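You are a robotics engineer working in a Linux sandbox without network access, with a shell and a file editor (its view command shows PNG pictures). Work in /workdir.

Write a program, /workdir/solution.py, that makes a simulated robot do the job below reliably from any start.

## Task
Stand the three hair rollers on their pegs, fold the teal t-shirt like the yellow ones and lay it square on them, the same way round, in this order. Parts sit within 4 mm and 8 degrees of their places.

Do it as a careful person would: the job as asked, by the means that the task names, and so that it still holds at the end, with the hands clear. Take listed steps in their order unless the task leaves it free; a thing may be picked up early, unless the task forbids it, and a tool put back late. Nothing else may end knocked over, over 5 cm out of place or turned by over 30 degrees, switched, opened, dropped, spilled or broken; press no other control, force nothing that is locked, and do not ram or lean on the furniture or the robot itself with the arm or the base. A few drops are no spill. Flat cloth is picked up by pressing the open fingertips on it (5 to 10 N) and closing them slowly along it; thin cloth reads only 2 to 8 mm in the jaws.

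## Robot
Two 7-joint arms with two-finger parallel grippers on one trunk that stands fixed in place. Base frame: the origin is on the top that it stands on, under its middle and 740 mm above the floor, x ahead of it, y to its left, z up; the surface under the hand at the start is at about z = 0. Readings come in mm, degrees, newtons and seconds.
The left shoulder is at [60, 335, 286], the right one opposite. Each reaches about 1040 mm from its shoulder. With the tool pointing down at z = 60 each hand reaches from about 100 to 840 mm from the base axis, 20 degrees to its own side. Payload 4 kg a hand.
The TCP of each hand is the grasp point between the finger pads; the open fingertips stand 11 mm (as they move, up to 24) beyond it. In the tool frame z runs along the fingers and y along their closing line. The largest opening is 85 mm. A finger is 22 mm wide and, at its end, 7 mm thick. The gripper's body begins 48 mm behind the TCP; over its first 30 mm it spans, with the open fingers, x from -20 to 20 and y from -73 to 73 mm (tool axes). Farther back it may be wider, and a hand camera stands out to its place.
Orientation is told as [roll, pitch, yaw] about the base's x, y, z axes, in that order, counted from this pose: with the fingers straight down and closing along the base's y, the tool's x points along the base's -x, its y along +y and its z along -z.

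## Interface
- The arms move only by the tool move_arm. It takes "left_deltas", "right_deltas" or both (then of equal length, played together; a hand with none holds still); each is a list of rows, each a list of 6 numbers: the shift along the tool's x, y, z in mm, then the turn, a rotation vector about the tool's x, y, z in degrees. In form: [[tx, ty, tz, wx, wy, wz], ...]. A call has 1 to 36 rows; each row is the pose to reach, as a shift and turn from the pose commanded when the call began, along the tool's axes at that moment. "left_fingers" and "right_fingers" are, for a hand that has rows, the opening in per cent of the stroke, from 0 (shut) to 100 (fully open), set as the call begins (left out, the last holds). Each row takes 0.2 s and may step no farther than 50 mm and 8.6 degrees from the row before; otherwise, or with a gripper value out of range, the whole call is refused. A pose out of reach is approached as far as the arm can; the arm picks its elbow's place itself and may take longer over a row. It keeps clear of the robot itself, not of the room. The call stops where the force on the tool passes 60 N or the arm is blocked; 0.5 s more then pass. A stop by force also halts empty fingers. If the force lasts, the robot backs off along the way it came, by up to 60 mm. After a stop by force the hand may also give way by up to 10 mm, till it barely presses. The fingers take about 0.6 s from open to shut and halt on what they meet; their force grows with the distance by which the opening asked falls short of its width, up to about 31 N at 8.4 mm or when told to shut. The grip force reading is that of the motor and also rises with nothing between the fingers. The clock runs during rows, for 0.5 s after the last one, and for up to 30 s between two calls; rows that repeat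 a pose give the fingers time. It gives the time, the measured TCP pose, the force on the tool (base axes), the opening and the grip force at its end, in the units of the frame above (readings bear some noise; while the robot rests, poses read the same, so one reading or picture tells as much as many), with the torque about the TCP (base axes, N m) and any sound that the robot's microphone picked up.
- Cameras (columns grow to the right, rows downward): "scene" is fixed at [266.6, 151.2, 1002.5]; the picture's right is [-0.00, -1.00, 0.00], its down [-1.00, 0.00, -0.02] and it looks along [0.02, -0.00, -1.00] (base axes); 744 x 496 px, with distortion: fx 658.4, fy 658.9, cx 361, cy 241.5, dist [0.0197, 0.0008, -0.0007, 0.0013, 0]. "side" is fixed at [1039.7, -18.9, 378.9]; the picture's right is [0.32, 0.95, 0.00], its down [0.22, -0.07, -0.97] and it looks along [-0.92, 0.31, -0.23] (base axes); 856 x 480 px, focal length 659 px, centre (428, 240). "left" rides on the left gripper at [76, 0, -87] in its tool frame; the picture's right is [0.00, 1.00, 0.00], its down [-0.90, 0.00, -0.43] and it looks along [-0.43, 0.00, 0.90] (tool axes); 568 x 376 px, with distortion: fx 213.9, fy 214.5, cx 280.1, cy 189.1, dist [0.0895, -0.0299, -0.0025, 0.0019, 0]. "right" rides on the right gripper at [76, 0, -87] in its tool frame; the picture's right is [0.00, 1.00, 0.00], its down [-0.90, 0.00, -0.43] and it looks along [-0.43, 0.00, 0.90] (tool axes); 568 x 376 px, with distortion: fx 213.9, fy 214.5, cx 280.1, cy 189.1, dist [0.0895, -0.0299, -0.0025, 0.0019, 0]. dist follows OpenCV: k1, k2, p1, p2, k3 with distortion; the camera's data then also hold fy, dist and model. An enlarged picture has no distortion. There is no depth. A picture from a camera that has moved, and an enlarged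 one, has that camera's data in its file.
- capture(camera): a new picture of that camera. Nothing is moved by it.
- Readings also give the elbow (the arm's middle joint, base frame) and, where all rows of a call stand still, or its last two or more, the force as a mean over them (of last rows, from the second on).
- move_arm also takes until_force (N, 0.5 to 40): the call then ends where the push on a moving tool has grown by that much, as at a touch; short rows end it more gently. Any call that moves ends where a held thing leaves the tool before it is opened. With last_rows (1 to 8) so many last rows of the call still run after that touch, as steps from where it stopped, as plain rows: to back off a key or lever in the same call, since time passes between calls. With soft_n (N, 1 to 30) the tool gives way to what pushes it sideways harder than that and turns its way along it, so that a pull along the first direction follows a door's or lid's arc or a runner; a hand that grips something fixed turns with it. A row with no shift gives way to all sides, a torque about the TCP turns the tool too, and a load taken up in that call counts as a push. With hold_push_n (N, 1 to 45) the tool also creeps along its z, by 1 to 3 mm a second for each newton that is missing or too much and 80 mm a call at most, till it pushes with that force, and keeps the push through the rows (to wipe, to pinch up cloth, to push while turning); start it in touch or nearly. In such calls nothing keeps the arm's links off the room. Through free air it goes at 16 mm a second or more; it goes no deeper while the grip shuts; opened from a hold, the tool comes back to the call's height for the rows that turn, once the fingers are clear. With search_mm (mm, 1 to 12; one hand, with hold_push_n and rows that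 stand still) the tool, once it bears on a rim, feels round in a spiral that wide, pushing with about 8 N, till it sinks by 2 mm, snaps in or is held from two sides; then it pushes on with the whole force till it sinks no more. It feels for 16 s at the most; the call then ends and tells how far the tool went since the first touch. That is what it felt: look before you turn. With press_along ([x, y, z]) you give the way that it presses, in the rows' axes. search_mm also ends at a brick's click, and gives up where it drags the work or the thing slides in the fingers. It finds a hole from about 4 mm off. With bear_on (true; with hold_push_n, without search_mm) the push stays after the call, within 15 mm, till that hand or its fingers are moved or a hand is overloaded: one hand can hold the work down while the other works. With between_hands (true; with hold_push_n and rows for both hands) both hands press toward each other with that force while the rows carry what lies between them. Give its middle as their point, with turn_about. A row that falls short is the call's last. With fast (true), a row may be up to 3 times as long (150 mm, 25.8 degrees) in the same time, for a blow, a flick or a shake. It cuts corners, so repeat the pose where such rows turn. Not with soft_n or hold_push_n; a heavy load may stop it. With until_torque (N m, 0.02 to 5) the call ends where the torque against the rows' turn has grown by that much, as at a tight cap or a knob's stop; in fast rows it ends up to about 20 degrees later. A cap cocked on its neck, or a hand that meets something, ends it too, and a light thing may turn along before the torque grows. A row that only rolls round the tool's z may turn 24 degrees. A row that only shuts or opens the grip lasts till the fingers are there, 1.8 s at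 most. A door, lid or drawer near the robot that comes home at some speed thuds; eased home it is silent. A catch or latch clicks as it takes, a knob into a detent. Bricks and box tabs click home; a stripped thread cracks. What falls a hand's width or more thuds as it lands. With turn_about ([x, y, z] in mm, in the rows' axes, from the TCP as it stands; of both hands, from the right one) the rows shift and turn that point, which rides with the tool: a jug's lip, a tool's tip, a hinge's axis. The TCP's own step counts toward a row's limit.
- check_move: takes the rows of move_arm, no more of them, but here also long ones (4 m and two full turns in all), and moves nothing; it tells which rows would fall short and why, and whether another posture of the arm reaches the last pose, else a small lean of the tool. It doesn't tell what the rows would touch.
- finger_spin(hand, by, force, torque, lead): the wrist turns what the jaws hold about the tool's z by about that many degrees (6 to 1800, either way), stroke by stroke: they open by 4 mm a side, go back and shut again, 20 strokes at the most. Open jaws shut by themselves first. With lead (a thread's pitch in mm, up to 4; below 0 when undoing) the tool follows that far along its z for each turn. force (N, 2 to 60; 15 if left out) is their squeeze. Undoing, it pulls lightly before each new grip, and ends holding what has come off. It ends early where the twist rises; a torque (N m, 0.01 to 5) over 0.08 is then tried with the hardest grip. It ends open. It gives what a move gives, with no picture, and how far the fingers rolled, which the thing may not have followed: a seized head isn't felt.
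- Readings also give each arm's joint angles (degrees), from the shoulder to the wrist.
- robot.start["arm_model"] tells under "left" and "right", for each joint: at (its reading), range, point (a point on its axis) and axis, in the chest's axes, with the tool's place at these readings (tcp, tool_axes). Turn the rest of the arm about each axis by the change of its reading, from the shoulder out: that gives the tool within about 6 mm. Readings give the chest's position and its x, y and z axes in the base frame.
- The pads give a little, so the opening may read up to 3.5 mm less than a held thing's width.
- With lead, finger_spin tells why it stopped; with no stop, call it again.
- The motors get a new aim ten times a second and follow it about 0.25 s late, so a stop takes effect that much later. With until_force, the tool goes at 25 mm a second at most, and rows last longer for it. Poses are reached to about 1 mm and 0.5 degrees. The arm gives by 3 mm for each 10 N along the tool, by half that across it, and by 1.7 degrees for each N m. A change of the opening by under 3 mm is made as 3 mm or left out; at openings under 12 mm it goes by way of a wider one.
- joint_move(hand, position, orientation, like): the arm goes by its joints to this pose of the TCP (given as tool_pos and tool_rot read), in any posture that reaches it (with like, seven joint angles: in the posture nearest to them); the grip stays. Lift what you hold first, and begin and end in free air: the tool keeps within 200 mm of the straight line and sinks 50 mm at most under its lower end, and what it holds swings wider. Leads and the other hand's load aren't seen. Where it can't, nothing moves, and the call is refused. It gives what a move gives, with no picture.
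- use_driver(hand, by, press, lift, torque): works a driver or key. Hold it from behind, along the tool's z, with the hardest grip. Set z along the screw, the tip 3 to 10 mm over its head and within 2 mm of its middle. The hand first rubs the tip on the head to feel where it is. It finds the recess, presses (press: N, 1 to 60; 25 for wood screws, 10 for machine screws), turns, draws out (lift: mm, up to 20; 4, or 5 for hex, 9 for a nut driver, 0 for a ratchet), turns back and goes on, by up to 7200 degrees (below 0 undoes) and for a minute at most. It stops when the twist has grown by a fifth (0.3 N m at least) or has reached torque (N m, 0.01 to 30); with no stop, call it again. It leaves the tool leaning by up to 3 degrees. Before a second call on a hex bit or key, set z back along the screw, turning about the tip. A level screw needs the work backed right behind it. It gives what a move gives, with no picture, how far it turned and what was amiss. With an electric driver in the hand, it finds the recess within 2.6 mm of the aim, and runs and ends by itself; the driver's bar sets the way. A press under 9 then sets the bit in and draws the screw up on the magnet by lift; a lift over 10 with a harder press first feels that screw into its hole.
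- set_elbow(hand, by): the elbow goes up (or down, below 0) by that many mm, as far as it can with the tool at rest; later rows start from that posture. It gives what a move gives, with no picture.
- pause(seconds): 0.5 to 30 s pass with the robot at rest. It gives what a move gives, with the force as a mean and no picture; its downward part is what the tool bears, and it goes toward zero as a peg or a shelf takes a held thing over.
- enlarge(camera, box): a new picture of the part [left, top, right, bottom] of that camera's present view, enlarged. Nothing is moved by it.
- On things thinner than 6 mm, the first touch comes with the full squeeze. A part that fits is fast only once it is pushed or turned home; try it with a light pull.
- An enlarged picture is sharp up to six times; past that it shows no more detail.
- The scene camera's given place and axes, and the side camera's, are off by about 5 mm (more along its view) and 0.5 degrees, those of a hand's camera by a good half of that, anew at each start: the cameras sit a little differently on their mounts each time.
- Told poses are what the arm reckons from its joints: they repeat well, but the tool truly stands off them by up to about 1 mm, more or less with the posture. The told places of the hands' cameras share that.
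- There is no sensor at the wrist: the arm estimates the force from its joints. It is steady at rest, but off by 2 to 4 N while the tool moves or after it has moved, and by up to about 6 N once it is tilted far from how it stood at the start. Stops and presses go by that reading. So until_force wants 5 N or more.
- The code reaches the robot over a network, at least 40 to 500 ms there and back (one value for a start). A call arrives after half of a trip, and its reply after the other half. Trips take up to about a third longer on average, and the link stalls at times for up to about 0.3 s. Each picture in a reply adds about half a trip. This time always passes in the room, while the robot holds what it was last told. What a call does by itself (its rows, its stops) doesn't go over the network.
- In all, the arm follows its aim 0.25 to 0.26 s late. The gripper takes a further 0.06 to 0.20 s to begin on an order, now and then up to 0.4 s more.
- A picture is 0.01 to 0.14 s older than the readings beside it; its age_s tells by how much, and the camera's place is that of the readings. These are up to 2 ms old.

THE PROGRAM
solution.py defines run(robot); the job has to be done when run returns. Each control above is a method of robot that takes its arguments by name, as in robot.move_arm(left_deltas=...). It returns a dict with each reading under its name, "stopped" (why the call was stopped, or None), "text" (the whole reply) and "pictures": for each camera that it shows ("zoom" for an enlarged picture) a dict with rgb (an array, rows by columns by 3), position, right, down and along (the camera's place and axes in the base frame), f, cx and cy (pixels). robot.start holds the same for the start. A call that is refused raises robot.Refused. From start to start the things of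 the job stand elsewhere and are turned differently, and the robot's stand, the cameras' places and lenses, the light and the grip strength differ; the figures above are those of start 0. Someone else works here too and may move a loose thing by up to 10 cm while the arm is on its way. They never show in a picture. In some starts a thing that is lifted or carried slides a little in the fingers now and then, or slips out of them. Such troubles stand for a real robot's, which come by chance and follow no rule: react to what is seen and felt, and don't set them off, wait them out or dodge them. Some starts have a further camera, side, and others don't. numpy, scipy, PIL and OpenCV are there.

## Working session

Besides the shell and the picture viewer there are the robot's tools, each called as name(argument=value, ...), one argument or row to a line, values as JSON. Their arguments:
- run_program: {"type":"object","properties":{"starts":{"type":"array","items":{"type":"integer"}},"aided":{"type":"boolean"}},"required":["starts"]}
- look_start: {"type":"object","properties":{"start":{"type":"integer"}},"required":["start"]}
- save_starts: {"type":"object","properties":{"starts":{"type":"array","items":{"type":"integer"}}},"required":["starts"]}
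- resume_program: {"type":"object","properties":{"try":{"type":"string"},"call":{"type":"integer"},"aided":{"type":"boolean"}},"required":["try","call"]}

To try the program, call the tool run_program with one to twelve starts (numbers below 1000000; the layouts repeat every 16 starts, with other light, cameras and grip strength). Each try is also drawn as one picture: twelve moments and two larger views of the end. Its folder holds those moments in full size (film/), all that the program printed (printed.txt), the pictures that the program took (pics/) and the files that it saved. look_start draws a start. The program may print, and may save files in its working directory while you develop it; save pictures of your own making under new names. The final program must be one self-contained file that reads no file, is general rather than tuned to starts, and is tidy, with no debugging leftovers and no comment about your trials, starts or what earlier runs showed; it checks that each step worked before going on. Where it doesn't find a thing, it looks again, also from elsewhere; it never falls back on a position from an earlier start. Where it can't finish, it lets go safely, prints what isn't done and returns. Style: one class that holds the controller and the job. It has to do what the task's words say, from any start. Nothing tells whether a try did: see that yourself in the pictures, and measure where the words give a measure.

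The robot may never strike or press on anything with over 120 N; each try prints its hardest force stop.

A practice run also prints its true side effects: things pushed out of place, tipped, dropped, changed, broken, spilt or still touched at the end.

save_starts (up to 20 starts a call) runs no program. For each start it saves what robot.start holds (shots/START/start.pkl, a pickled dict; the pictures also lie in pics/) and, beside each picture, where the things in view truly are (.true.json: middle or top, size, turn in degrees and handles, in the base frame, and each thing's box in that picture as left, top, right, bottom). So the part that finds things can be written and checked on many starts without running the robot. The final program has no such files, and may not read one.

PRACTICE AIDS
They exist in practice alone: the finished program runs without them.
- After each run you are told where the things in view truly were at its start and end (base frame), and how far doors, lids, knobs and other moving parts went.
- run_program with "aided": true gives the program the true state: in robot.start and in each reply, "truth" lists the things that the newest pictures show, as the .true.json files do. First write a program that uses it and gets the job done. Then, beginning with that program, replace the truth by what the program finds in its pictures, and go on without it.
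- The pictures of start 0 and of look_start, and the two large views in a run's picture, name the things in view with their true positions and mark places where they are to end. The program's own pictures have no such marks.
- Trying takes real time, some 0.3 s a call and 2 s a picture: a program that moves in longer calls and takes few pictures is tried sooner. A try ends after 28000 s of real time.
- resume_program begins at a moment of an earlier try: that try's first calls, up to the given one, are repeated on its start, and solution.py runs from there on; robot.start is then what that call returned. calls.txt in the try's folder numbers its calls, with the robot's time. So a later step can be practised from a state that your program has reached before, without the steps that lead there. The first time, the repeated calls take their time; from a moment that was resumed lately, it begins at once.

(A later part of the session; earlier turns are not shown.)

```bash
mkdir -p /workdir/dev && cd /workdir && cat > dev/base.py <<'E'
import time
import numpy as np, cv2
from scipy.spatial.transform import Rotation as Rot, Slerp
DOWN = np.diag([-1., 1., -1.])
def rot(yaw=0., pitch=0., roll=0.):
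    return Rot.from_euler('xyz', [roll, pitch, yaw], degrees=True).as_matrix() @ DOWN
class Base:
    def __init__(s, robot):
        s.robot = robot; s.last = robot.start; s.p = {}; s.R = {}
        s.sync()
    def sync(s, hands=('left','right')):
        for h in hands:
            s.p[h] = np.array(s.last[h+'_tool_pos'], float)
            r, p, y = s.last[h+'_tool_rot']; s.R[h] = rot(y, p, r)
    def go(s, left=None, right=None, step=45., turn=8., lf=None, rf=None, hold=0, **kw):
        goals = {h: g for h, g in (('left', left), ('right', right)) if g is not None}
        n = 1; G = {}
        for h, g in goals.items():
            p = s.p[h] if g[0] is None else np.array(g[0], float); R = s.R[h] if g[1] is None else g[1]
            w = Rot.from_matrix(s.R[h].T @ R).as_rotvec()
            G[h] = (s.p[h].copy(), s.R[h].copy(), p, w)
            n = max(n, int(np.ceil(np.linalg.norm(p - s.p[h]) / step)), int(np.ceil(np.degrees(np.linalg.norm(w)) / turn)))
        ts = [i / n for i in range(1, n + 1)] + [1.] * hold
        paths = {h: [(a + t * (b - a), R @ Rot.from_rotvec(w * t).as_matrix()) for t in ts] for h, (a, R, b, w) in G.items()}
        return s.play(paths, lf, rf, **kw)
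    def play(s, paths, lf=None, rf=None, **kw):
        n = len(next(iter(paths.values())))
        for i in range(0, n, 36):
            a = dict(kw)
            for h, path in paths.items():
                a[h+'_deltas'] = [[float(v) for v in np.r_[s.R[h].T @ (p - s.p[h]), np.degrees(Rot.from_matrix(s.R[h].T @ R).as_rotvec())]] for p, R in path[i:i+36]]
                f = lf if h == 'left' else rf
                if f is not None: a[h+'_fingers'] = f
            t = time.time()
            s.last = s.robot.move_arm(**a)
            for h, path in paths.items():
                s.p[h], s.R[h] = path[i:i+36][-1]
            L = s.last
            print('mv t=%.1f real=%.1f' % (L['time'], time.time() - t), *[f"{h[0]} {L[h+'_tool_pos']} {L[h+'_tool_rot']} F{L[h+'_contact_force']} w{L[h+'_grip_width']}" for h in paths], L['stopped'] or '', list(L.get('pictures', {})))
            if s.last['stopped']:
                s.sync(paths); break
        return s.last
    def cap(s, c):
        t = time.time(); r = s.robot.capture(camera=c); print('cap', c, round(time.time() - t, 1), [x for x in r.get('truth', []) if 'teal' in x['name']])
        return r['pictures'][c]
E
cat > /tmp/x.py <<'E'
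def run(robot):
    import os
    print(os.getcwd(), os.listdir('.'), os.path.exists('/workdir/dev'))
    b = Base(robot)
    b.go(left=([350,560,420],rot()), right=([330,-180,200],rot()))
    print(b.last['text'])
    b.cap('right')
    b.go(right=([330,-480,420],rot()))
    b.cap('scene')
    robot.enlarge(camera='scene', box=[470,90,700,310])
    robot.enlarge(camera='scene', box=[300,110,500,310])
    b.go(right=([340,80,200],rot()))
    b.cap('right')
    b.go(right=([340,80,50],rot()))
    b.go(right=(None,None),rf=0,hold=4)
    b.go(right=([340,80,600],rot()))
    b.cap('side'); b.cap('scene')
    b.go(left=([300,500,350],rot(0,0,-80)))
    b.cap('left'); b.cap('side')
E
cat dev/base.py /tmp/x.py > solution.py
```

```text
(no output)
```

run_program(
  starts=[0],
  aided=true,
)

```text
start 0: the program ran to its end; ended at 24 s after 16 calls; force stops 0; side effects: wrap tee is still touched; picture: runs/002_start0/film.png
truly, at the start (base frame, mm): roller stand middle [284.0, 369.0, 39.0], turned 103.0 degrees; hair roller middle [413.0, 363.0, 39.0], turned 103.0 degrees; hair roller middle [429.0, 440.0, 39.0], turned 103.0 degrees; hair roller middle [484.0, 393.0, 39.0], turned 103.0 degrees; teal t-shirt middle [335.0, 81.0, 35.0], its own corners (two of the hem, then the upper outer ends) [[360.0, 21.0, 1.0], [313.0, 72.0, 1.0], [347.0, 187.0, 2.0], [375.0, 105.0, 1.0]], the middle of its top edge [356.0, 96.0, 78.0], 17% lying open; roller board middle [354.0, 386.0, 4.0], turned 103.0 degrees; folded yellow t-shirt middle [375.0, -175.0, 39.0], turned 73.0 degrees; folded yellow t-shirt middle [365.0, -175.0, 18.0], turned 70.0 degrees; linen board middle [369.0, -176.0, 4.0], turned 72.0 degrees
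truly, at the end (base frame, mm): roller stand middle [284.0, 369.0, 39.0], turned 103.0 degrees; hair roller middle [413.0, 363.0, 39.0], turned 103.0 degrees; hair roller middle [429.0, 440.0, 39.0], turned 103.0 degrees; hair roller middle [484.0, 393.0, 39.0], turned 103.0 degrees; teal t-shirt middle [338.0, 73.0, 439.0], its own corners (two of the hem, then the upper outer ends) [[352.0, 61.0, 251.0], [314.0, 43.0, 337.0], [343.0, 127.0, 377.0], [381.0, 105.0, 403.0]], the middle of its top edge [362.0, 82.0, 512.0], 12% lying open; roller board middle [354.0, 386.0, 4.0], turned 103.0 degrees
.0], [221.0, 111.0, 3.0], [387.0, -4.0, 61.0]], 'top_z': 104.0, 'own_corners': [[360.0, 21.0, 1.0], [313.0, 72.0, 1.0], [347.0, 187.0, 2.0], [375.0, 105.0, 1.0]], 'lies_open': 0.17, 'neck': [356.0, 96.0, 78.0]}]
mv t=10.4 real=2.1 r [339.5, 80.3, 200.3] [0.0, 0.0, 0.0] F[0.3, -0.6, 0.8] w85.3  []
cap right 0.6 [{'name': 'teal t-shirt', 'centre': [335.0, 81.0, 35.0], 'corners': [[432.0, 79.0, 34.0], [318.0, 204.0, 5.0], [221.0, 111.0, 3.0], [387.0, -4.0, 61.0]], 'top_z': 104.0, 'own_corners': [[360.0, 21.0, 1.0], [313.0, 72.0, 1.0], [347.0, 187.0, 2.0], [375.0, 105.0, 1.0]], 'lies_open': 0.17, 'neck': [356.0, 96.0, 78.0]}]
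mv t=12.3 real=3.4 r [339.6, 80.3, 50.9] [-0.1, 0.0, 0.0] F[-1.1, -0.5, 3.4] w85.3  []
mv t=15.6 real=18.2 r [340.0, 80.6, 51.4] [-0.2, -0.1, 0.1] F[-0.5, -0.1, 2.3] w15.1  []
mv t=20.9 real=34.0 r [339.6, 78.2, 495.3] [1.8, -1.2, 0.1] F[-1.2, -1.0, 0.5] w15.1  []
cap side 2.0 [{'name': 'teal t-shirt', 'centre': [338.0, 74.0, 439.0], 'corners': [[422.0, 136.0, 446.0], [258.0, 119.0, 337.0], [291.0, 12.0, 430.0], [421.0, 32.0, 469.0]], 'top_z': 545.0, 'own_corners': [[351.0, 61.0, 251.0], [314.0, 43.0, 337.0], [343.0, 127.0, 377.0], [381.0, 106.0, 403.0]], 'lies_open': 0.12, 'neck': [362.0, 82.0, 512.0]}]
cap scene 2.2 [{'name': 'teal t-shirt', 'centre': [338.0, 74.0, 439.0], 'corners': [[422.0, 136.0, 446.0], [237.0, 100.0, 316.0], [291.0, 12.0, 430.0], [421.0, 32.0, 469.0]], 'top_z': 545.0, 'own_corners': [[352.0, 61.0, 251.0], [315.0, 43.0, 337.0], [343.0, 127.0, 377.0], [381.0, 106.0, 403.0]], 'lies_open': 0.12, 'neck': [362.0, 82.0, 512.0]}]
mv t=23.4 real=10.1 l [330.0, 533.3, 392.9] [-32.6, -0.6, -0.8] F[0.9, 1.2, -1.8] w85.3 stopped in row 6 (left hand): the arm was blocked (forearm on something outside); the commanded pose is now the measured one []
cap left 1.6 [{'name': 'teal t-shirt', 'centre': [338.0, 74.0, 439.0], 'corners': [[422.0, 136.0, 446.0], [237.0, 100.0, 316.0], [291.0, 12.0, 429.0], [421.0, 32.0, 468.0]], 'top_z': 545.0, 'own_corners': [[352.0, 61.0, 251.0], [314.0, 43.0, 337.0], [343.0, 127.0, 377.0], [381.0, 106.0, 403.0]], 'lies_open': 0.12, 'neck': [362.0, 82.0, 512.0]}]
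cap side 2.0 [{'name': 'teal t-shirt', 'centre': [338.0, 73.0, 439.0], 'corners': [[422.0, 136.0, 446.0], [238.0, 100.0, 316.0], [291.0, 12.0, 430.0], [421.0, 32.0, 468.0]], 'top_z': 545.0, 'own_corners': [[352.0, 61.0, 251.0], [315.0, 43.0, 337.0], [343.0, 127.0, 377.0], [381.0, 106.0, 403.0]], 'lies_open': 0.12, 'neck': [362.0, 82.0, 512.0]}]
```

```bash
cd /workdir; ls -R runs/002_start0; cut -c1-220 runs/002_start0/printed.txt | head -40; cat runs/002_start0/calls.txt | cut -c1-200
```

```text
runs/002_start0:
calls.txt
film
film.png
pics
printed.txt
solution.py

runs/002_start0/film:
00_0s.png
01_5s.png
02_5s.png
03_6s.png
04_6s.png
05_11s.png
06_11s.png
07_21s.png
08_21s.png
09_21s.png
10_21s.png
11_24s.png

runs/002_start0/pics:
000_left.json
000_left.png
000_right.json
000_right.png
000_scene.json
000_scene.png
000_side.json
000_side.png
002_right.json
002_right.png
005_scene.json
005_scene.png
006_zoom.json
006_zoom.png
007_zoom.json
007_zoom.png
009_right.json
009_right.png
015_side.json
015_side.png
016_scene.json
016_scene.png
018_left.json
018_left.png
019_side.json
019_side.png
/workdir/runs/002_start0 ['.link', 'solution.py', 'printed.txt', 'pics'] True
mv t=2.0 real=1.0 l [349.2, 560.2, 420.0] [0.1, -0.1, 0.0] F[1.9, -0.1, -2.3] w85.3 r [329.4, -180.0, 200.5] [0.1, 0.0, -0.1] F[-0.8, 0.7, 0.4] w85.3  []
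time: 2.0
left_tool_pos: [349.2, 560.2, 420.0]
left_tool_rot: [0.1, -0.1, 0.0]
left_contact_force: [1.9, -0.1, -2.3]
left_torque: [0.07, 0.32, -0.04]
left_grip_width: 85.3
left_grasp_force: 0.0
left_joint angles: [-4.8, 8.2, 41.2, 78.6, -5.5, 95.0, -134.8]
left_elbow: [122.9, 342.1, 701.9]
right_tool_pos: [329.4, -180.0, 200.5]
right_tool_rot: [0.1, 0.0, -0.1]
right_contact_force: [-0.8, 0.7, 0.4]
right_torque: [-0.17, -0.19, 0.13]
right_grip_width: 85.3
right_grasp_force: 0.2
right_joint angles: [31.3, 8.0, 2.9, 119.7, -0.6, 52.2, 151.9]
right_elbow: [113.0, -304.0, 701.9]
left joints allow a turn about the tool's z of: [310.0, -40.0]
right joints allow a turn about the tool's z of: [360.0, -20.0]
chest position: [0.0, -0.1, 285.7]
chest axes: [[1.0, 0.0, 0.0], [0.0, 1.0, 0.0], [0.0, 0.0, 1.0]]
cap right 0.7 [{'name': 'teal t-shirt', 'centre': [335.0, 81.0, 35.0], 'corners': [[432.0, 79.0, 34.0], [318.0, 204.0, 5.0], [221.0, 111.0, 3.0], [387.0, -4.0, 61.0]], 'top_z': 104.0, 'own_corners': [[360.0, 21.0, 1.0], 
mv t=5.3 real=1.5 r [329.8, -480.2, 419.6] [0.2, 0.0, -0.1] F[-0.6, 0.3, 1.7] w85.3  []
cap scene 1.0 [{'name': 'teal t-shirt', 'centre': [335.0, 81.0, 35.0], 'corners': [[432.0, 79.0, 34.0], [318.0, 204.0, 5.0], [221.0, 111.0, 3.0], [387.0, -4.0, 61.0]], 'top_z': 104.0, 'own_corners': [[360.0, 21.0, 1.0], 
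mv t=10.4 real=2.1 r [339.5, 80.3, 200.3] [0.0, 0.0, 0.0] F[0.3, -0.6, 0.8] w85.3  []
cap right 0.6 [{'name': 'teal t-shirt', 'centre': [335.0, 81.0, 35.0], 'corners': [[432.0, 79.0, 34.0], [318.0, 204.0, 5.0], [221.0, 111.0, 3.0], [387.0, -4.0, 61.0]], 'top_z': 104.0, 'own_corners': [[360.0, 21.0, 1.0], 
mv t=12.3 real=3.4 r [339.6, 80.3, 50.9] [-0.1, 0.0, 0.0] F[-1.1, -0.5, 3.4] w85.3  []
mv t=15.6 real=18.2 r [340.0, 80.6, 51.4] [-0.2, -0.1, 0.1] F[-0.5, -0.1, 2.3] w15.1  []
mv t=20.9 real=34.0 r [339.6, 78.2, 495.3] [1.8, -1.2, 0.1] F[-1.2, -1.0, 0.5] w15.1  []
cap side 2.0 [{'name': 'teal t-shirt', 'centre': [338.0, 74.0, 439.0], 'corners': [[422.0, 136.0, 446.0], [258.0, 119.0, 337.0], [291.0, 12.0, 430.0], [421.0, 32.0, 469.0]], 'top_z': 545.0, 'own_corners': [[351.0, 61.0, 
cap scene 2.2 [{'name': 'teal t-shirt', 'centre': [338.0, 74.0, 439.0], 'corners': [[422.0, 136.0, 446.0], [237.0, 100.0, 316.0], [291.0, 12.0, 430.0], [421.0, 32.0, 469.0]], 'top_z': 545.0, 'own_corners': [[352.0, 61.0,
mv t=23.4 real=10.1 l [330.0, 533.3, 392.9] [-32.6, -0.6, -0.8] F[0.9, 1.2, -1.8] w85.3 stopped in row 6 (left hand): the arm was blocked (forearm on something outside); the commanded pose is now the measured one []
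cap left 1.6 [{'name': 'teal t-shirt', 'centre': [338.0, 74.0, 439.0], 'corners': [[422.0, 136.0, 446.0], [237.0, 100.0, 316.0], [291.0, 12.0, 429.0], [421.0, 32.0, 468.0]], 'top_z': 545.0, 'own_corners': [[352.0, 61.0, 
cap side 2.0 [{'name': 'teal t-shirt', 'centre': [338.0, 73.0, 439.0], 'corners': [[422.0, 136.0, 446.0], [238.0, 100.0, 316.0], [291.0, 12.0, 430.0], [421.0, 32.0, 468.0]], 'top_z': 545.0, 'own_corners': [[352.0, 61.0, 
1 2.0 s move_arm
2 2.2 s capture
3 5.3 s move_arm
4 5.5 s capture
5 5.8 s enlarge
6 6.1 s enlarge
7 10.4 s move_arm
8 10.6 s capture
9 12.3 s move_arm
10 15.6 s move_arm
11 20.9 s move_arm
12 21.1 s capture
13 21.4 s capture
14 23.4 s move_arm
15 23.5 s capture
16 23.8 s capture
```

View /workdir/runs/002_start0/film.png

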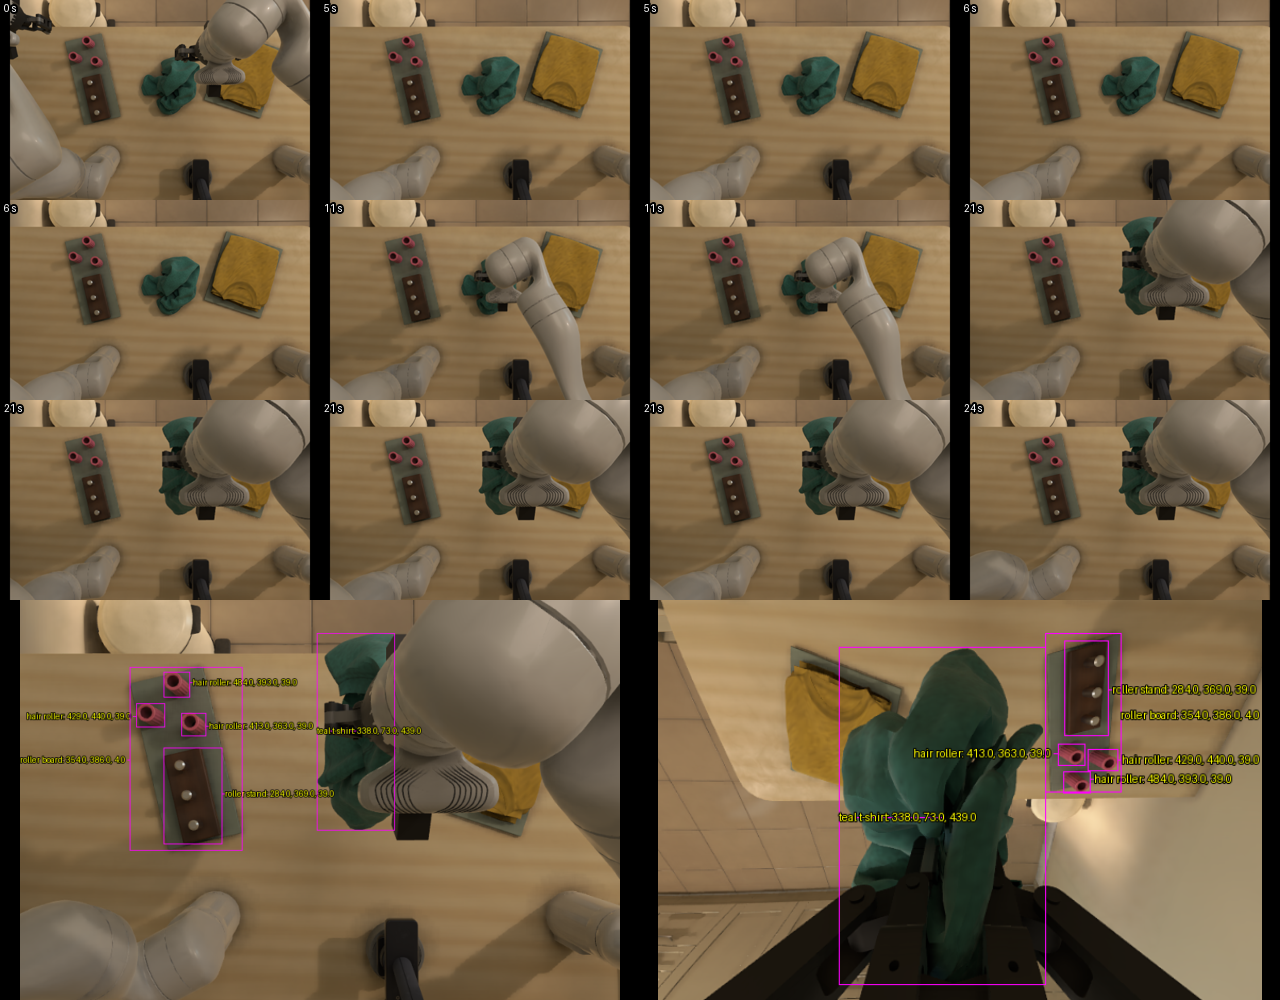

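```bash
cd /workdir/runs/002_start0/pics && python3 -c "
import cv2,numpy as np
a=cv2.imread('006_zoom.png');b=cv2.imread('007_zoom.png');print(a.shape,b.shape)
c=cv2.imread('019_side.png');d=cv2.imread('002_right.png');e=cv2.imread('009_right.png')
H=max(a.shape[0],b.shape[0]);W=max(a.shape[1]+b.shape[1],1424)
o=np.zeros((H+480,W,3),np.uint8);o[:a.shape[0],:a.shape[1]]=a;o[:b.shape[0],a.shape[1]:a.shape[1]+b.shape[1]]=b
o[H:,:856]=c;o[H:H+376,856:856+568]=d
cv2.imwrite('/tmp/a.png',o)"; cat 006_zoom.json
```

```text
(500, 744, 3) (500, 744, 3)
{"position": [266.6, 151.2, 1002.5], "right": [-0.0002, -1.0, 0.004], "down": [-0.9999, 0.0001, -0.0169], "along": [0.0169, -0.0041, -0.9998], "f": 1501.5, "cx": -122.9, "cy": 344.2, "age_s": 0.079}
```

View /tmp/a.png

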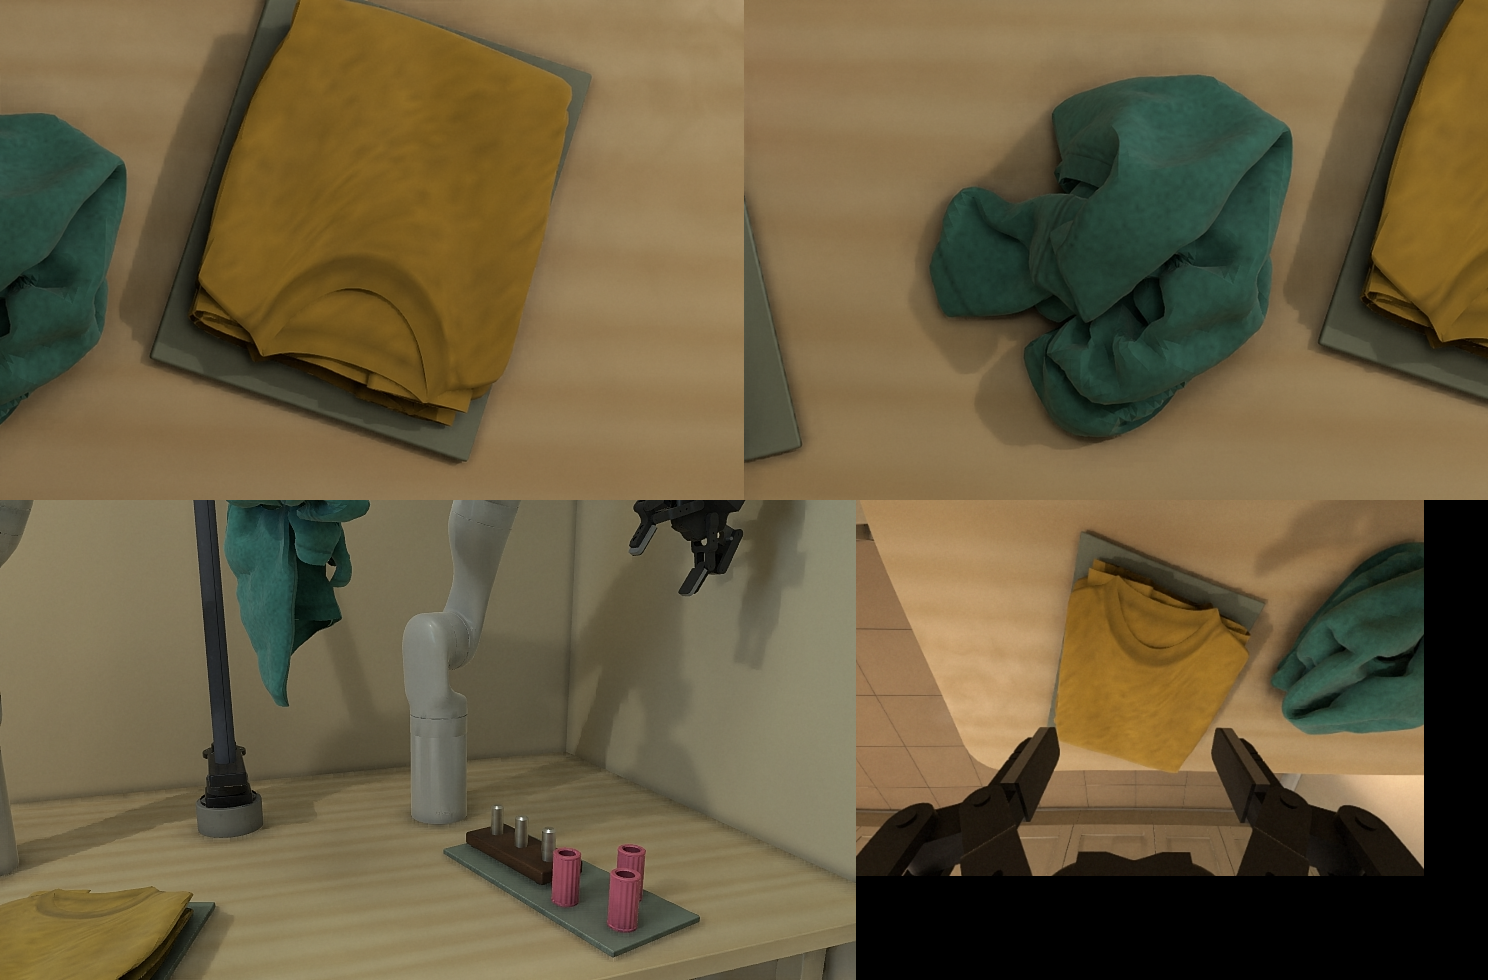

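```bash
cd /workdir && cat > dev/cam.py <<'E'
import numpy as np, cv2, json, pickle
def load(path):
    d=json.load(open(path[:-4]+'.json')); d['rgb']=cv2.imread(path)[...,::-1].copy(); return d
def project(c,P):
    P=np.asarray(P,float)-np.array(c['position'])
    z=P@np.array(c['along']); ok=z>1; z=np.where(ok,z,1)
    x=P@np.array(c['right'])/z; y=P@np.array(c['down'])/z
    r2=x*x+y*y
    if 'dist' in c:
        k1,k2,p1,p2,k3=c['dist']; g=1+k1*r2+k2*r2*r2+k3*r2**3
        x,y=x*g+2*p1*x*y+p2*(r2+2*x*x),y*g+p1*(r2+2*y*y)+2*p2*x*y
    uv=np.stack([c['f']*x+c['cx'],c.get('fy',c['f'])*y+c['cy']],-1)
    uv[~(ok&(r2<2.6))]=-1e4
    return uv
def ortho(c,x0=-400,x1=800,y0=-700,y1=900,s=2.,z=0,grid=True):
    X,Y=np.meshgrid(np.arange(x1,x0,-s),np.arange(y1,y0,-s),indexing='ij')
    uv=project(c,np.stack([X,Y,X*0+z],-1)).astype(np.float32)
    im=cv2.remap(c['rgb'],uv[...,0],uv[...,1],cv2.INTER_LINEAR)[...,::-1].copy()
    if grid:
        for x in range(-1000,1000,100):
            for y in range(-1000,1000,100):
                cv2.circle(im,(int((y1-y)/s),int((x1-x)/s)),2 if x and y else 3,(0,0,255) if x and y else (255,0,0),-1)
    return im
E
python3 -c "
import sys;sys.path.insert(0,'dev')
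from cam import *
ims=[ortho(load(f'shots/{i}/pics/000_scene.png'),s=2.2) for i in (7,8,11,13)]
cv2.imwrite('/tmp/a.png',np.vstack([np.hstack(ims[:2]),np.hstack(ims[2:])]))
"; ls shots/8/pics
```

```text
000_left.json
000_left.png
000_left.true.json
000_right.json
000_right.png
000_right.true.json
000_scene.json
000_scene.png
000_scene.true.json
000_side.json
000_side.png
000_side.true.json
```

View /tmp/a.png

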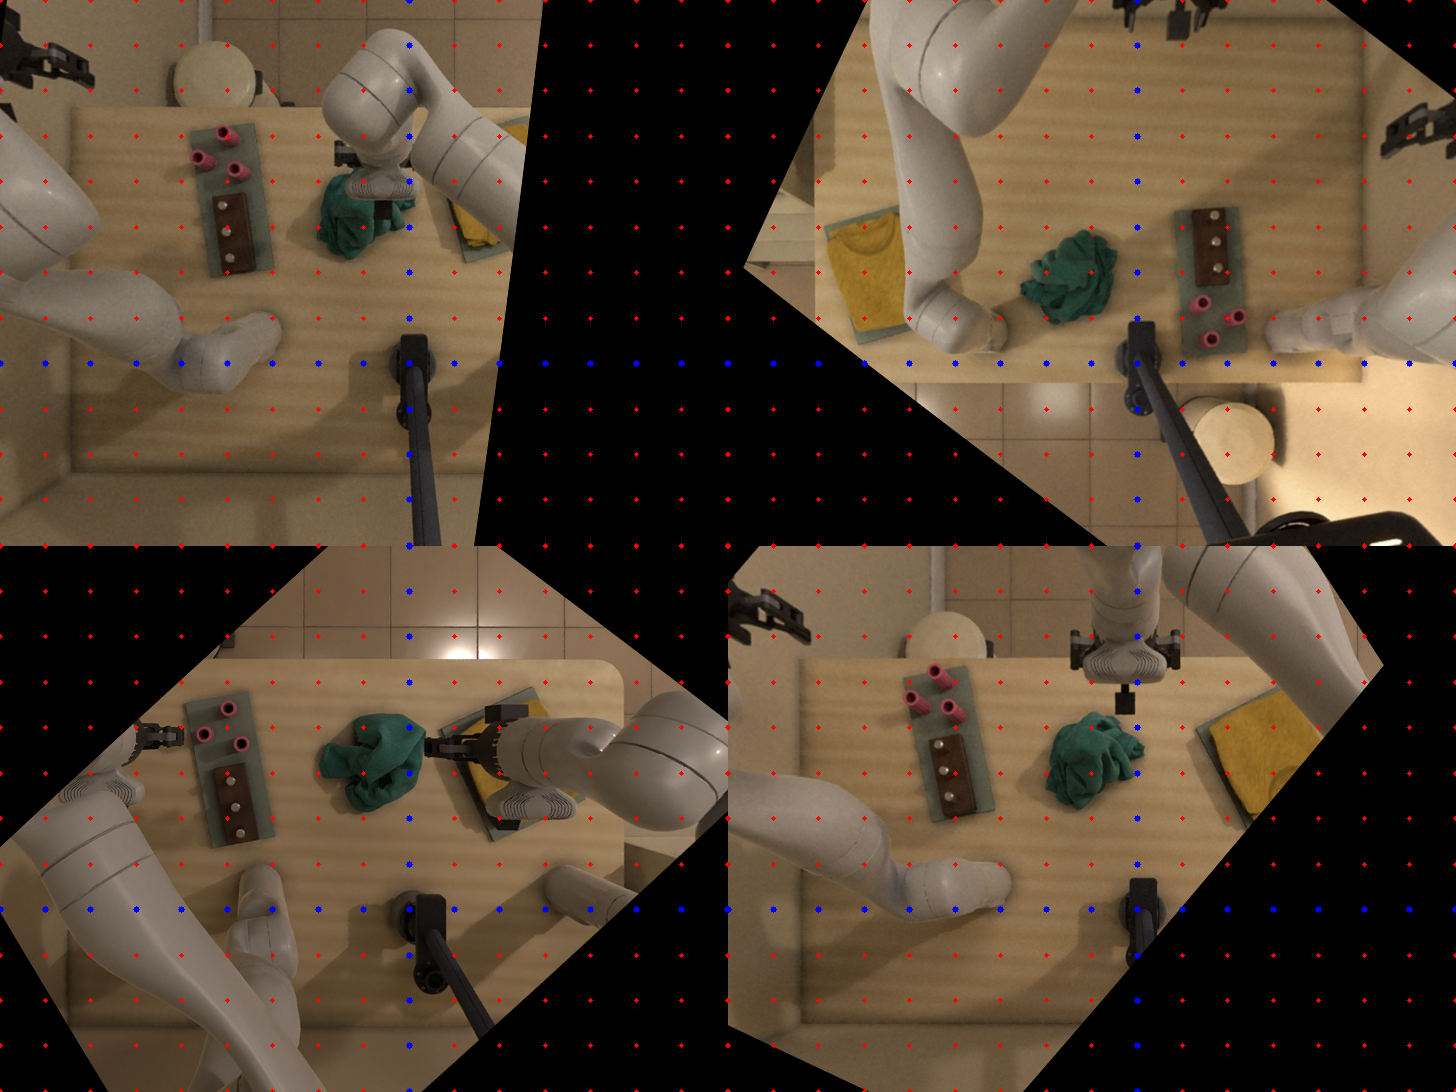

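View /workdir/shots/8/pics/000_side.png

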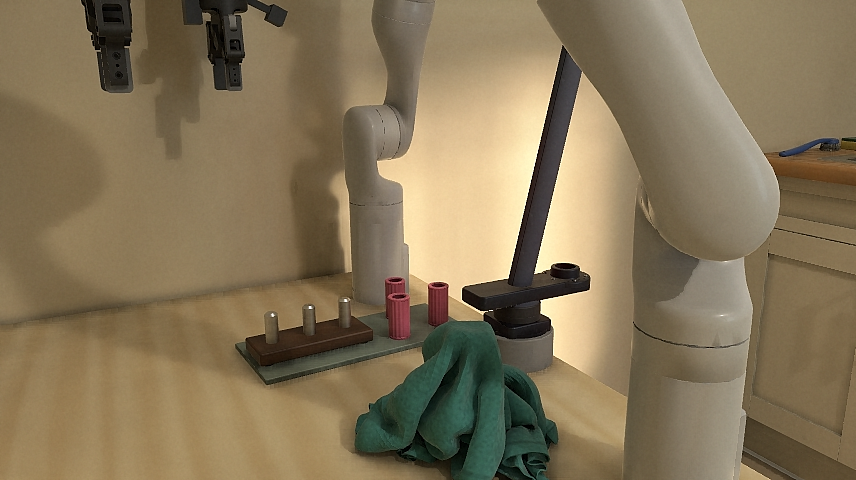

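```bash
cd /workdir && cat > dev/base.py <<'E'
import time
import numpy as np, cv2
from scipy.spatial.transform import Rotation as Rot
DOWN = np.diag([-1., 1., -1.])
BASE = {'left': np.array([60., 330.]), 'right': np.array([60., -330.])}
def axes(q):
    return (Rot.from_rotvec([q[4], -q[3], 0], degrees=True) * Rot.from_euler('z', q[5], degrees=True)).as_matrix() @ DOWN
def pose(p, yaw, tilt=0., az=0.):
    return np.array([*p, tilt*np.cos(np.radians(az)), tilt*np.sin(np.radians(az)), yaw], float)
def azim(h, p):
    d = np.asarray(p[:2]) - BASE[h]; return float(np.degrees(np.arctan2(d[1], d[0])))
class Base:
    def __init__(s, robot):
        s.robot = robot; s.last = robot.start; s.q = {}; s.t0=time.time()
        s.sync()
    def sync(s, hands=('left','right')):
        for h in hands:
            R = Rot.from_euler('xyz', s.last[h+'_tool_rot'], degrees=True).as_matrix()
            z = R[:, 2]; t = np.degrees(np.arccos(np.clip(z[2], -1, 1))); l = -z[:2] / max(np.linalg.norm(z[:2]), 1e-9) * t
            Y = Rot.from_rotvec([l[1], -l[0], 0], degrees=True).as_matrix().T @ R
            yaw = np.degrees(np.arctan2(Y[1, 0], Y[0, 0]))
            ref = s.q[h][5] if h in s.q else -150
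            s.q[h] = np.r_[s.last[h+'_tool_pos'], l, yaw + 360 * round((ref - yaw) / 360)]
    def go(s, left=None, right=None, step=48., turn=8., lf=None, rf=None, hold=0, **kw):
        goals = {h: np.atleast_2d(g) for h, g in (('left', left), ('right', right)) if g is not None}
        K = max(len(g) for g in goals.values()); paths = {h: [] for h in goals}; cur = {h: s.q[h] for h in goals}
        for k in range(K):
            nxt = {h: g[min(k, len(g) - 1)] for h, g in goals.items()}
            n = max(max(np.linalg.norm((nxt[h] - cur[h])[:3]) / step, np.linalg.norm((nxt[h] - cur[h])[3:]) / turn, .1) for h in goals)
            n = int(np.ceil(n))
            for h in goals: paths[h] += [cur[h] + (nxt[h] - cur[h]) * i / n for i in range(1, n + 1)]
            cur = nxt
        for h in goals: paths[h] += [cur[h]] * hold
        return s.play(paths, lf, rf, **kw)
    def play(s, paths, lf=None, rf=None, **kw):
        n = len(next(iter(paths.values())))
        for i in range(0, n, 36):
            a = dict(kw)
            for h, path in paths.items():
                R = axes(s.q[h])
                a[h+'_deltas'] = [[float(v) for v in np.r_[R.T @ (q - s.q[h])[:3], Rot.from_matrix(R.T @ axes(q)).as_rotvec(degrees=True)]] for q in path[i:i+36]]
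                f = lf if h == 'left' else rf
                if f is not None: a[h+'_fingers'] = f
            t = time.time(); t1=s.last['time']
            s.last = s.robot.move_arm(**a)
            for h, path in paths.items(): s.q[h] = path[i:i+36][-1]
            L = s.last
            print('mv n=%d t=%.1f dt=%.1f real=%.1f' % (len(path[i:i+36]), L['time'], L['time']-t1, time.time() - t), *[f"{h[0]} {L[h+'_tool_pos']} F{L[h+'_contact_force']} w{L[h+'_grip_width']} J{[int(v) for v in L[h+'_joint angles']]}" for h in paths], L['stopped'] or '', L['text'].split('chest axes')[-1].split('\n',1)[1:] or '',flush=True)
            short = any(np.linalg.norm(s.q[h][:3] - L[h+'_tool_pos']) > 12 for h in paths)
            if s.last['stopped']:
                s.sync(paths); break
        return s.last
    def cap(s, c):
        r = s.last = s.robot.capture(camera=c)
        for x in r.get('truth', []):
            if 'teal' in x['name']: s.tr = x; print('cap', c, x['own_corners'], x['neck'], x['lies_open'])
        return r['pictures'][c]
E
cat > /tmp/x.py <<'E'
def run(robot):
    print('wall', time.time())
    b = Base(robot)
    b.go(left=pose([330,480,350],-180), right=pose([330,-150,350],-120), fast=True, step=140, turn=24)
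    b.cap('scene')
    c = np.array(b.tr['neck'])
    b.go(right=[pose([c[0],c[1],170],-120), pose([c[0],c[1],max(c[2]-5,25)],-120)], rf=35)
    b.go(right=b.q['right'], rf=0)
    X=[330,120]
    hold, free = 'right','left'
    for it in range(2):
        az = azim(hold, X)
        b.go(**{hold:[pose([*X,350],az-180,20,az),pose([*X,800],az-180,90,az)]},fast=True,step=70,turn=15,hold=3)
        b.cap(hold)
        k = np.array(b.tr['own_corners']); tip = k[k[:,2].argmin()]; print('tip',k[:,2].argmin(),tip)
        dz = 120-tip[2]
        if dz<0:
            b.go(**{hold:b.q[hold]+[0,0,dz,0,0,0]}); tip[2]+=dz
        fz = {'left':-70,'right':70}[free]; d=np.array([np.cos(np.radians(fz)),np.sin(np.radians(fz)),0])
        b.go(**{free:pose(tip-d*150+[0,0,150],fz-180,30,fz), free[0]+'f':100},fast=True,step=100,turn=20)
        b.cap(free); b.cap('side')
        k = np.array(b.tr['own_corners']); tip = k[k[:,2].argmin()]
        g = tip+[0,0,22]
        b.go(**{free:[pose(g-d*70+[0,0,40],fz-180,45,fz),pose(g,fz-180,45,fz)]})
        b.go(**{free:b.q[free], free[0]+'f':0})
        b.cap('side')
        if it==0:
            b.go(**{hold:b.q[hold]+[0,-100,-250,0,0,0]},fast=True,step=90)
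            b.go(**{hold:[b.q[hold],pose([330,-150,400],-120)], hold[0]+'f':100},fast=True,step=70,turn=15)
            hold, free = free, hold
    b.go(left=pose([350,400,450],-220,40,-40), right=pose([350,-160,450],-130,40,50),fast=True,step=70,turn=15,hold=2)
    b.cap('side'); b.cap('scene')
    print('wall', time.time())
E
cat dev/base.py /tmp/x.py > solution.py
```

```text
(no output)
```

run_program(
  starts=[0,1,3],
  aided=true,
)

```text
start 0: the program crashed; ended at 4 s after 2 calls; force stops 0; side effects: none; picture: runs/003_start0/film.png
truly, at the start (base frame, mm): roller stand middle [284.0, 369.0, 39.0], turned 103.0 degrees; hair roller middle [413.0, 363.0, 39.0], turned 103.0 degrees; hair roller middle [429.0, 440.0, 39.0], turned 103.0 degrees; hair roller middle [484.0, 393.0, 39.0], turned 103.0 degrees; teal t-shirt middle [335.0, 81.0, 35.0], its own corners (two of the hem, then the upper outer ends) [[360.0, 21.0, 1.0], [313.0, 72.0, 1.0], [347.0, 187.0, 2.0], [375.0, 105.0, 1.0]], the middle of its top edge [356.0, 96.0, 78.0], 17% lying open; roller board middle [354.0, 386.0, 4.0], turned 103.0 degrees; folded yellow t-shirt middle [375.0, -175.0, 39.0], turned 73.0 degrees; folded yellow t-shirt middle [365.0, -175.0, 18.0], turned 70.0 degrees; linen board middle [369.0, -176.0, 4.0], turned 72.0 degrees
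truly, at the end (base frame, mm): roller stand middle [284.0, 369.0, 39.0], turned 103.0 degrees; hair roller middle [413.0, 363.0, 39.0], turned 103.0 degrees; hair roller middle [429.0, 440.0, 39.0], turned 103.0 degrees; hair roller middle [484.0, 393.0, 39.0], turned 103.0 degrees; teal t-shirt middle [335.0, 81.0, 35.0], its own corners (two of the hem, then the upper outer ends) [[360.0, 21.0, 1.0], [313.0, 72.0, 1.0], [347.0, 187.0, 2.0], [375.0, 105.0, 1.0]], the middle of its top edge [356.0, 96.0, 78.0], 17% lying open; folded yellow t-shirt middle [375.0, -175.0, 39.0], turned 73.0 degrees; folded yellow t-shirt middle [365.0, -175.0, 18.0], turned 70.0 degrees; linen board middle [369.0, -176.0, 4.0], turned 72.0 degrees; roller board middle [354.0, 386.0, 4.0], turned 103.0 degrees
wall 1798387868.899008
mv n=8 t=3.6 dt=3.6 real=2.1 l [329.9, 479.9, 350.1] F[2.8, -1.2, -0.7] w85.3 J[-102, 20, -97, 97, 20, 85, 3] r [330.1, -150.1, 350.5] F[0.0, 1.2, 1.1] w85.3 J[53, 1, 21, 97, 0, 81, 27]  
cap scene [[360.0, 21.0, 1.0], [313.0, 72.0, 1.0], [347.0, 187.0, 2.0], [375.0, 105.0, 1.0]] [356.0, 96.0, 78.0] 0.17
Traceback (most recent call last):
  File "solution.py", line 64, in run
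    b.go(right=[pose([c[0],c[1],170],-120), pose([c[0],c[1],max(c[2]-5,25)],-120)], rf=35)
    ~~~~^^^^^^^^^^^^^^^^^^^^^^^^^^^^^^^^^^^^^^^^^^^^^^^^^^^^^^^^^^^^^^^^^^^^^^^^^^^^^^^^^^
  File "solution.py", line 34, in go
    return s.play(paths, lf, rf, **kw)
           ~~~~~~^^^^^^^^^^^^^^^^^^^^^
  File "solution.py", line 44, in play
    t = time.time(); t1=s.last['time']
                        ~~~~~~^^^^^^^^
KeyError: 'time'

start 1: the program crashed; ended at 4 s after 2 calls; force stops 0; side effects: none; picture: runs/003_start1/film.png
truly, at the start (base frame, mm): roller stand middle [256.0, 392.0, 39.0], turned 95.0 degrees; hair roller middle [383.0, 367.0, 39.0], turned 95.0 degrees; hair roller middle [410.0, 441.0, 39.0], turned 95.0 degrees; hair roller middle [458.0, 387.0, 39.0], turned 95.0 degrees; teal t-shirt middle [318.0, 93.0, 36.0], its own corners (two of the hem, then the upper outer ends) [[391.0, 89.0, 3.0], [306.0, 72.0, 20.0], [303.0, 194.0, 1.0], [372.0, 16.0, 1.0]], the middle of its top edge [225.0, 141.0, 3.0], 16% lying open; roller board middle [328.0, 398.0, 4.0], turned 95.0 degrees; folded yellow t-shirt middle [334.0, -246.0, 39.0], turned 99.0 degrees; folded yellow t-shirt middle [322.0, -259.0, 18.0], turned 97.0 degrees
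truly, at the end (base frame, mm): roller stand middle [256.0, 392.0, 39.0], turned 95.0 degrees; hair roller middle [383.0, 367.0, 39.0], turned 95.0 degrees; hair roller middle [410.0, 441.0, 39.0], turned 95.0 degrees; hair roller middle [458.0, 387.0, 39.0], turned 95.0 degrees; teal t-shirt middle [318.0, 93.0, 36.0], its own corners (two of the hem, then the upper outer ends) [[391.0, 89.0, 3.0], [306.0, 72.0, 20.0], [303.0, 194.0, 1.0], [372.0, 16.0, 1.0]], the middle of its top edge [225.0, 141.0, 3.0], 16% lying open; folded yellow t-shirt middle [334.0, -246.0, 39.0], turned 99.0 degrees; folded yellow t-shirt middle [322.0, -259.0, 18.0], turned 97.0 degrees; roller board middle [328.0, 398.0, 4.0], turned 95.0 degrees; linen board middle [329.0, -250.0, 4.0], turned 98.0 degrees
wall 1798387867.5288055
mv n=8 t=3.4 dt=3.4 real=2.1 l [329.7, 480.6, 349.8] F[-0.4, 2.0, -1.4] w85.3 J[-103, 18, -95, 97, 18, 84, 6] r [329.9, -149.6, 350.1] F[0.7, -0.7, 0.0] w85.3 J[54, 1, 21, 97, 0, 81, 27]  
cap scene [[391.0, 89.0, 3.0], [306.0, 72.0, 20.0], [303.0, 194.0, 1.0], [372.0, 16.0, 1.0]] [225.0, 141.0, 3.0] 0.16
Traceback (most recent call last):
  File "solution.py", line 64, in run
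    b.go(right=[pose([c[0],c[1],170],-120), pose([c[0],c[1],max(c[2]-5,25)],-120)], rf=35)
    ~~~~^^^^^^^^^^^^^^^^^^^^^^^^^^^^^^^^^^^^^^^^^^^^^^^^^^^^^^^^^^^^^^^^^^^^^^^^^^^^^^^^^^
  File "solution.py", line 34, in go
    return s.play(paths, lf, rf, **kw)
           ~~~~~~^^^^^^^^^^^^^^^^^^^^^
  File "solution.py", line 44, in play
    t = time.time(); t1=s.last['time']
                        ~~~~~~^^^^^^^^
KeyError: 'time'

start 3: the program crashed; ended at 5 s after 2 calls; force stops 0; side effects: none; picture: runs/003_start3/film.png
truly, at the start (base frame, mm): roller stand middle [297.0, 423.0, 39.0], turned 93.0 degrees; hair roller middle [423.0, 396.0, 39.0], turned 93.0 degrees; hair roller middle [452.0, 468.0, 39.0], turned 93.0 degrees; hair roller middle [498.0, 413.0, 39.0], turned 93.0 degrees; teal t-shirt middle [309.0, 119.0, 35.0], its own corners (two of the hem, then the upper outer ends) [[284.0, 179.0, 1.0], [331.0, 128.0, 1.0], [297.0, 13.0, 2.0], [269.0, 94.0, 1.0]], the middle of its top edge [288.0, 104.0, 78.0], 17% lying open; roller board middle [369.0, 427.0, 4.0], turned 93.0 degrees; folded yellow t-shirt middle [337.0, -259.0, 39.0], turned 79.0 degrees
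truly, at the end (base frame, mm): roller stand middle [297.0, 423.0, 39.0], turned 93.0 degrees; hair roller middle [423.0, 396.0, 39.0], turned 93.0 degrees; hair roller middle [452.0, 468.0, 39.0], turned 93.0 degrees; hair roller middle [498.0, 413.0, 39.0], turned 93.0 degrees; teal t-shirt middle [309.0, 119.0, 35.0], its own corners (two of the hem, then the upper outer ends) [[284.0, 179.0, 1.0], [331.0, 128.0, 1.0], [297.0, 13.0, 2.0], [269.0, 94.0, 1.0]], the middle of its top edge [288.0, 104.0, 78.0], 17% lying open; folded yellow t-shirt middle [337.0, -259.0, 39.0], turned 79.0 degrees; folded yellow t-shirt middle [327.0, -255.0, 18.0], turned 76.0 degrees; roller board middle [369.0, 427.0, 4.0], turned 93.0 degrees; linen board middle [331.0, -260.0, 4.0], turned 78.0 degrees
wall 1798387869.3300593
mv n=8 t=4.0 dt=4.0 real=2.3 l [329.8, 480.2, 350.2] F[1.7, -0.1, -0.2] w85.1 J[-14, 0, 14, 99, 0, 81, 29] r [329.7, -150.1, 349.9] F[0.0, -0.9, -0.1] w85.1 J[55, 1, 22, 97, 0, 81, 27]  
cap scene [[284.0, 179.0, 1.0], [331.0, 128.0, 1.0], [297.0, 13.0, 2.0], [269.0, 94.0, 1.0]] [288.0, 104.0, 78.0] 0.17
Traceback (most recent call last):
  File "solution.py", line 64, in run
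    b.go(right=[pose([c[0],c[1],170],-120), pose([c[0],c[1],max(c[2]-5,25)],-120)], rf=35)
    ~~~~^^^^^^^^^^^^^^^^^^^^^^^^^^^^^^^^^^^^^^^^^^^^^^^^^^^^^^^^^^^^^^^^^^^^^^^^^^^^^^^^^^
  File "solution.py", line 34, in go
    return s.play(paths, lf, rf, **kw)
           ~~~~~~^^^^^^^^^^^^^^^^^^^^^
  File "solution.py", line 44, in play
    t = time.time(); t1=s.last['time']
                        ~~~~~~^^^^^^^^
KeyError: 'time'
```

```bash
cd /workdir && sed -i 's/r = s.last = s.robot.capture/r = s.robot.capture/' dev/base.py && sed -i "s/^DOWN = /_log=open('log.txt','a')\ndef print(*a,**k): _log.write(' '.join(str(x) for x in a)+'\\\\n'); _log.flush()\nDOWN = /" dev/base.py && cat dev/base.py /tmp/x.py > solution.py; head -8 solution.py
```

```text
import time
import numpy as np, cv2
from scipy.spatial.transform import Rotation as Rot
_log=open('log.txt','a')
def print(*a,**k): _log.write(' '.join(str(x) for x in a)+'\n'); _log.flush()
DOWN = np.diag([-1., 1., -1.])
BASE = {'left': np.array([60., 330.]), 'right': np.array([60., -330.])}
def axes(q):
```

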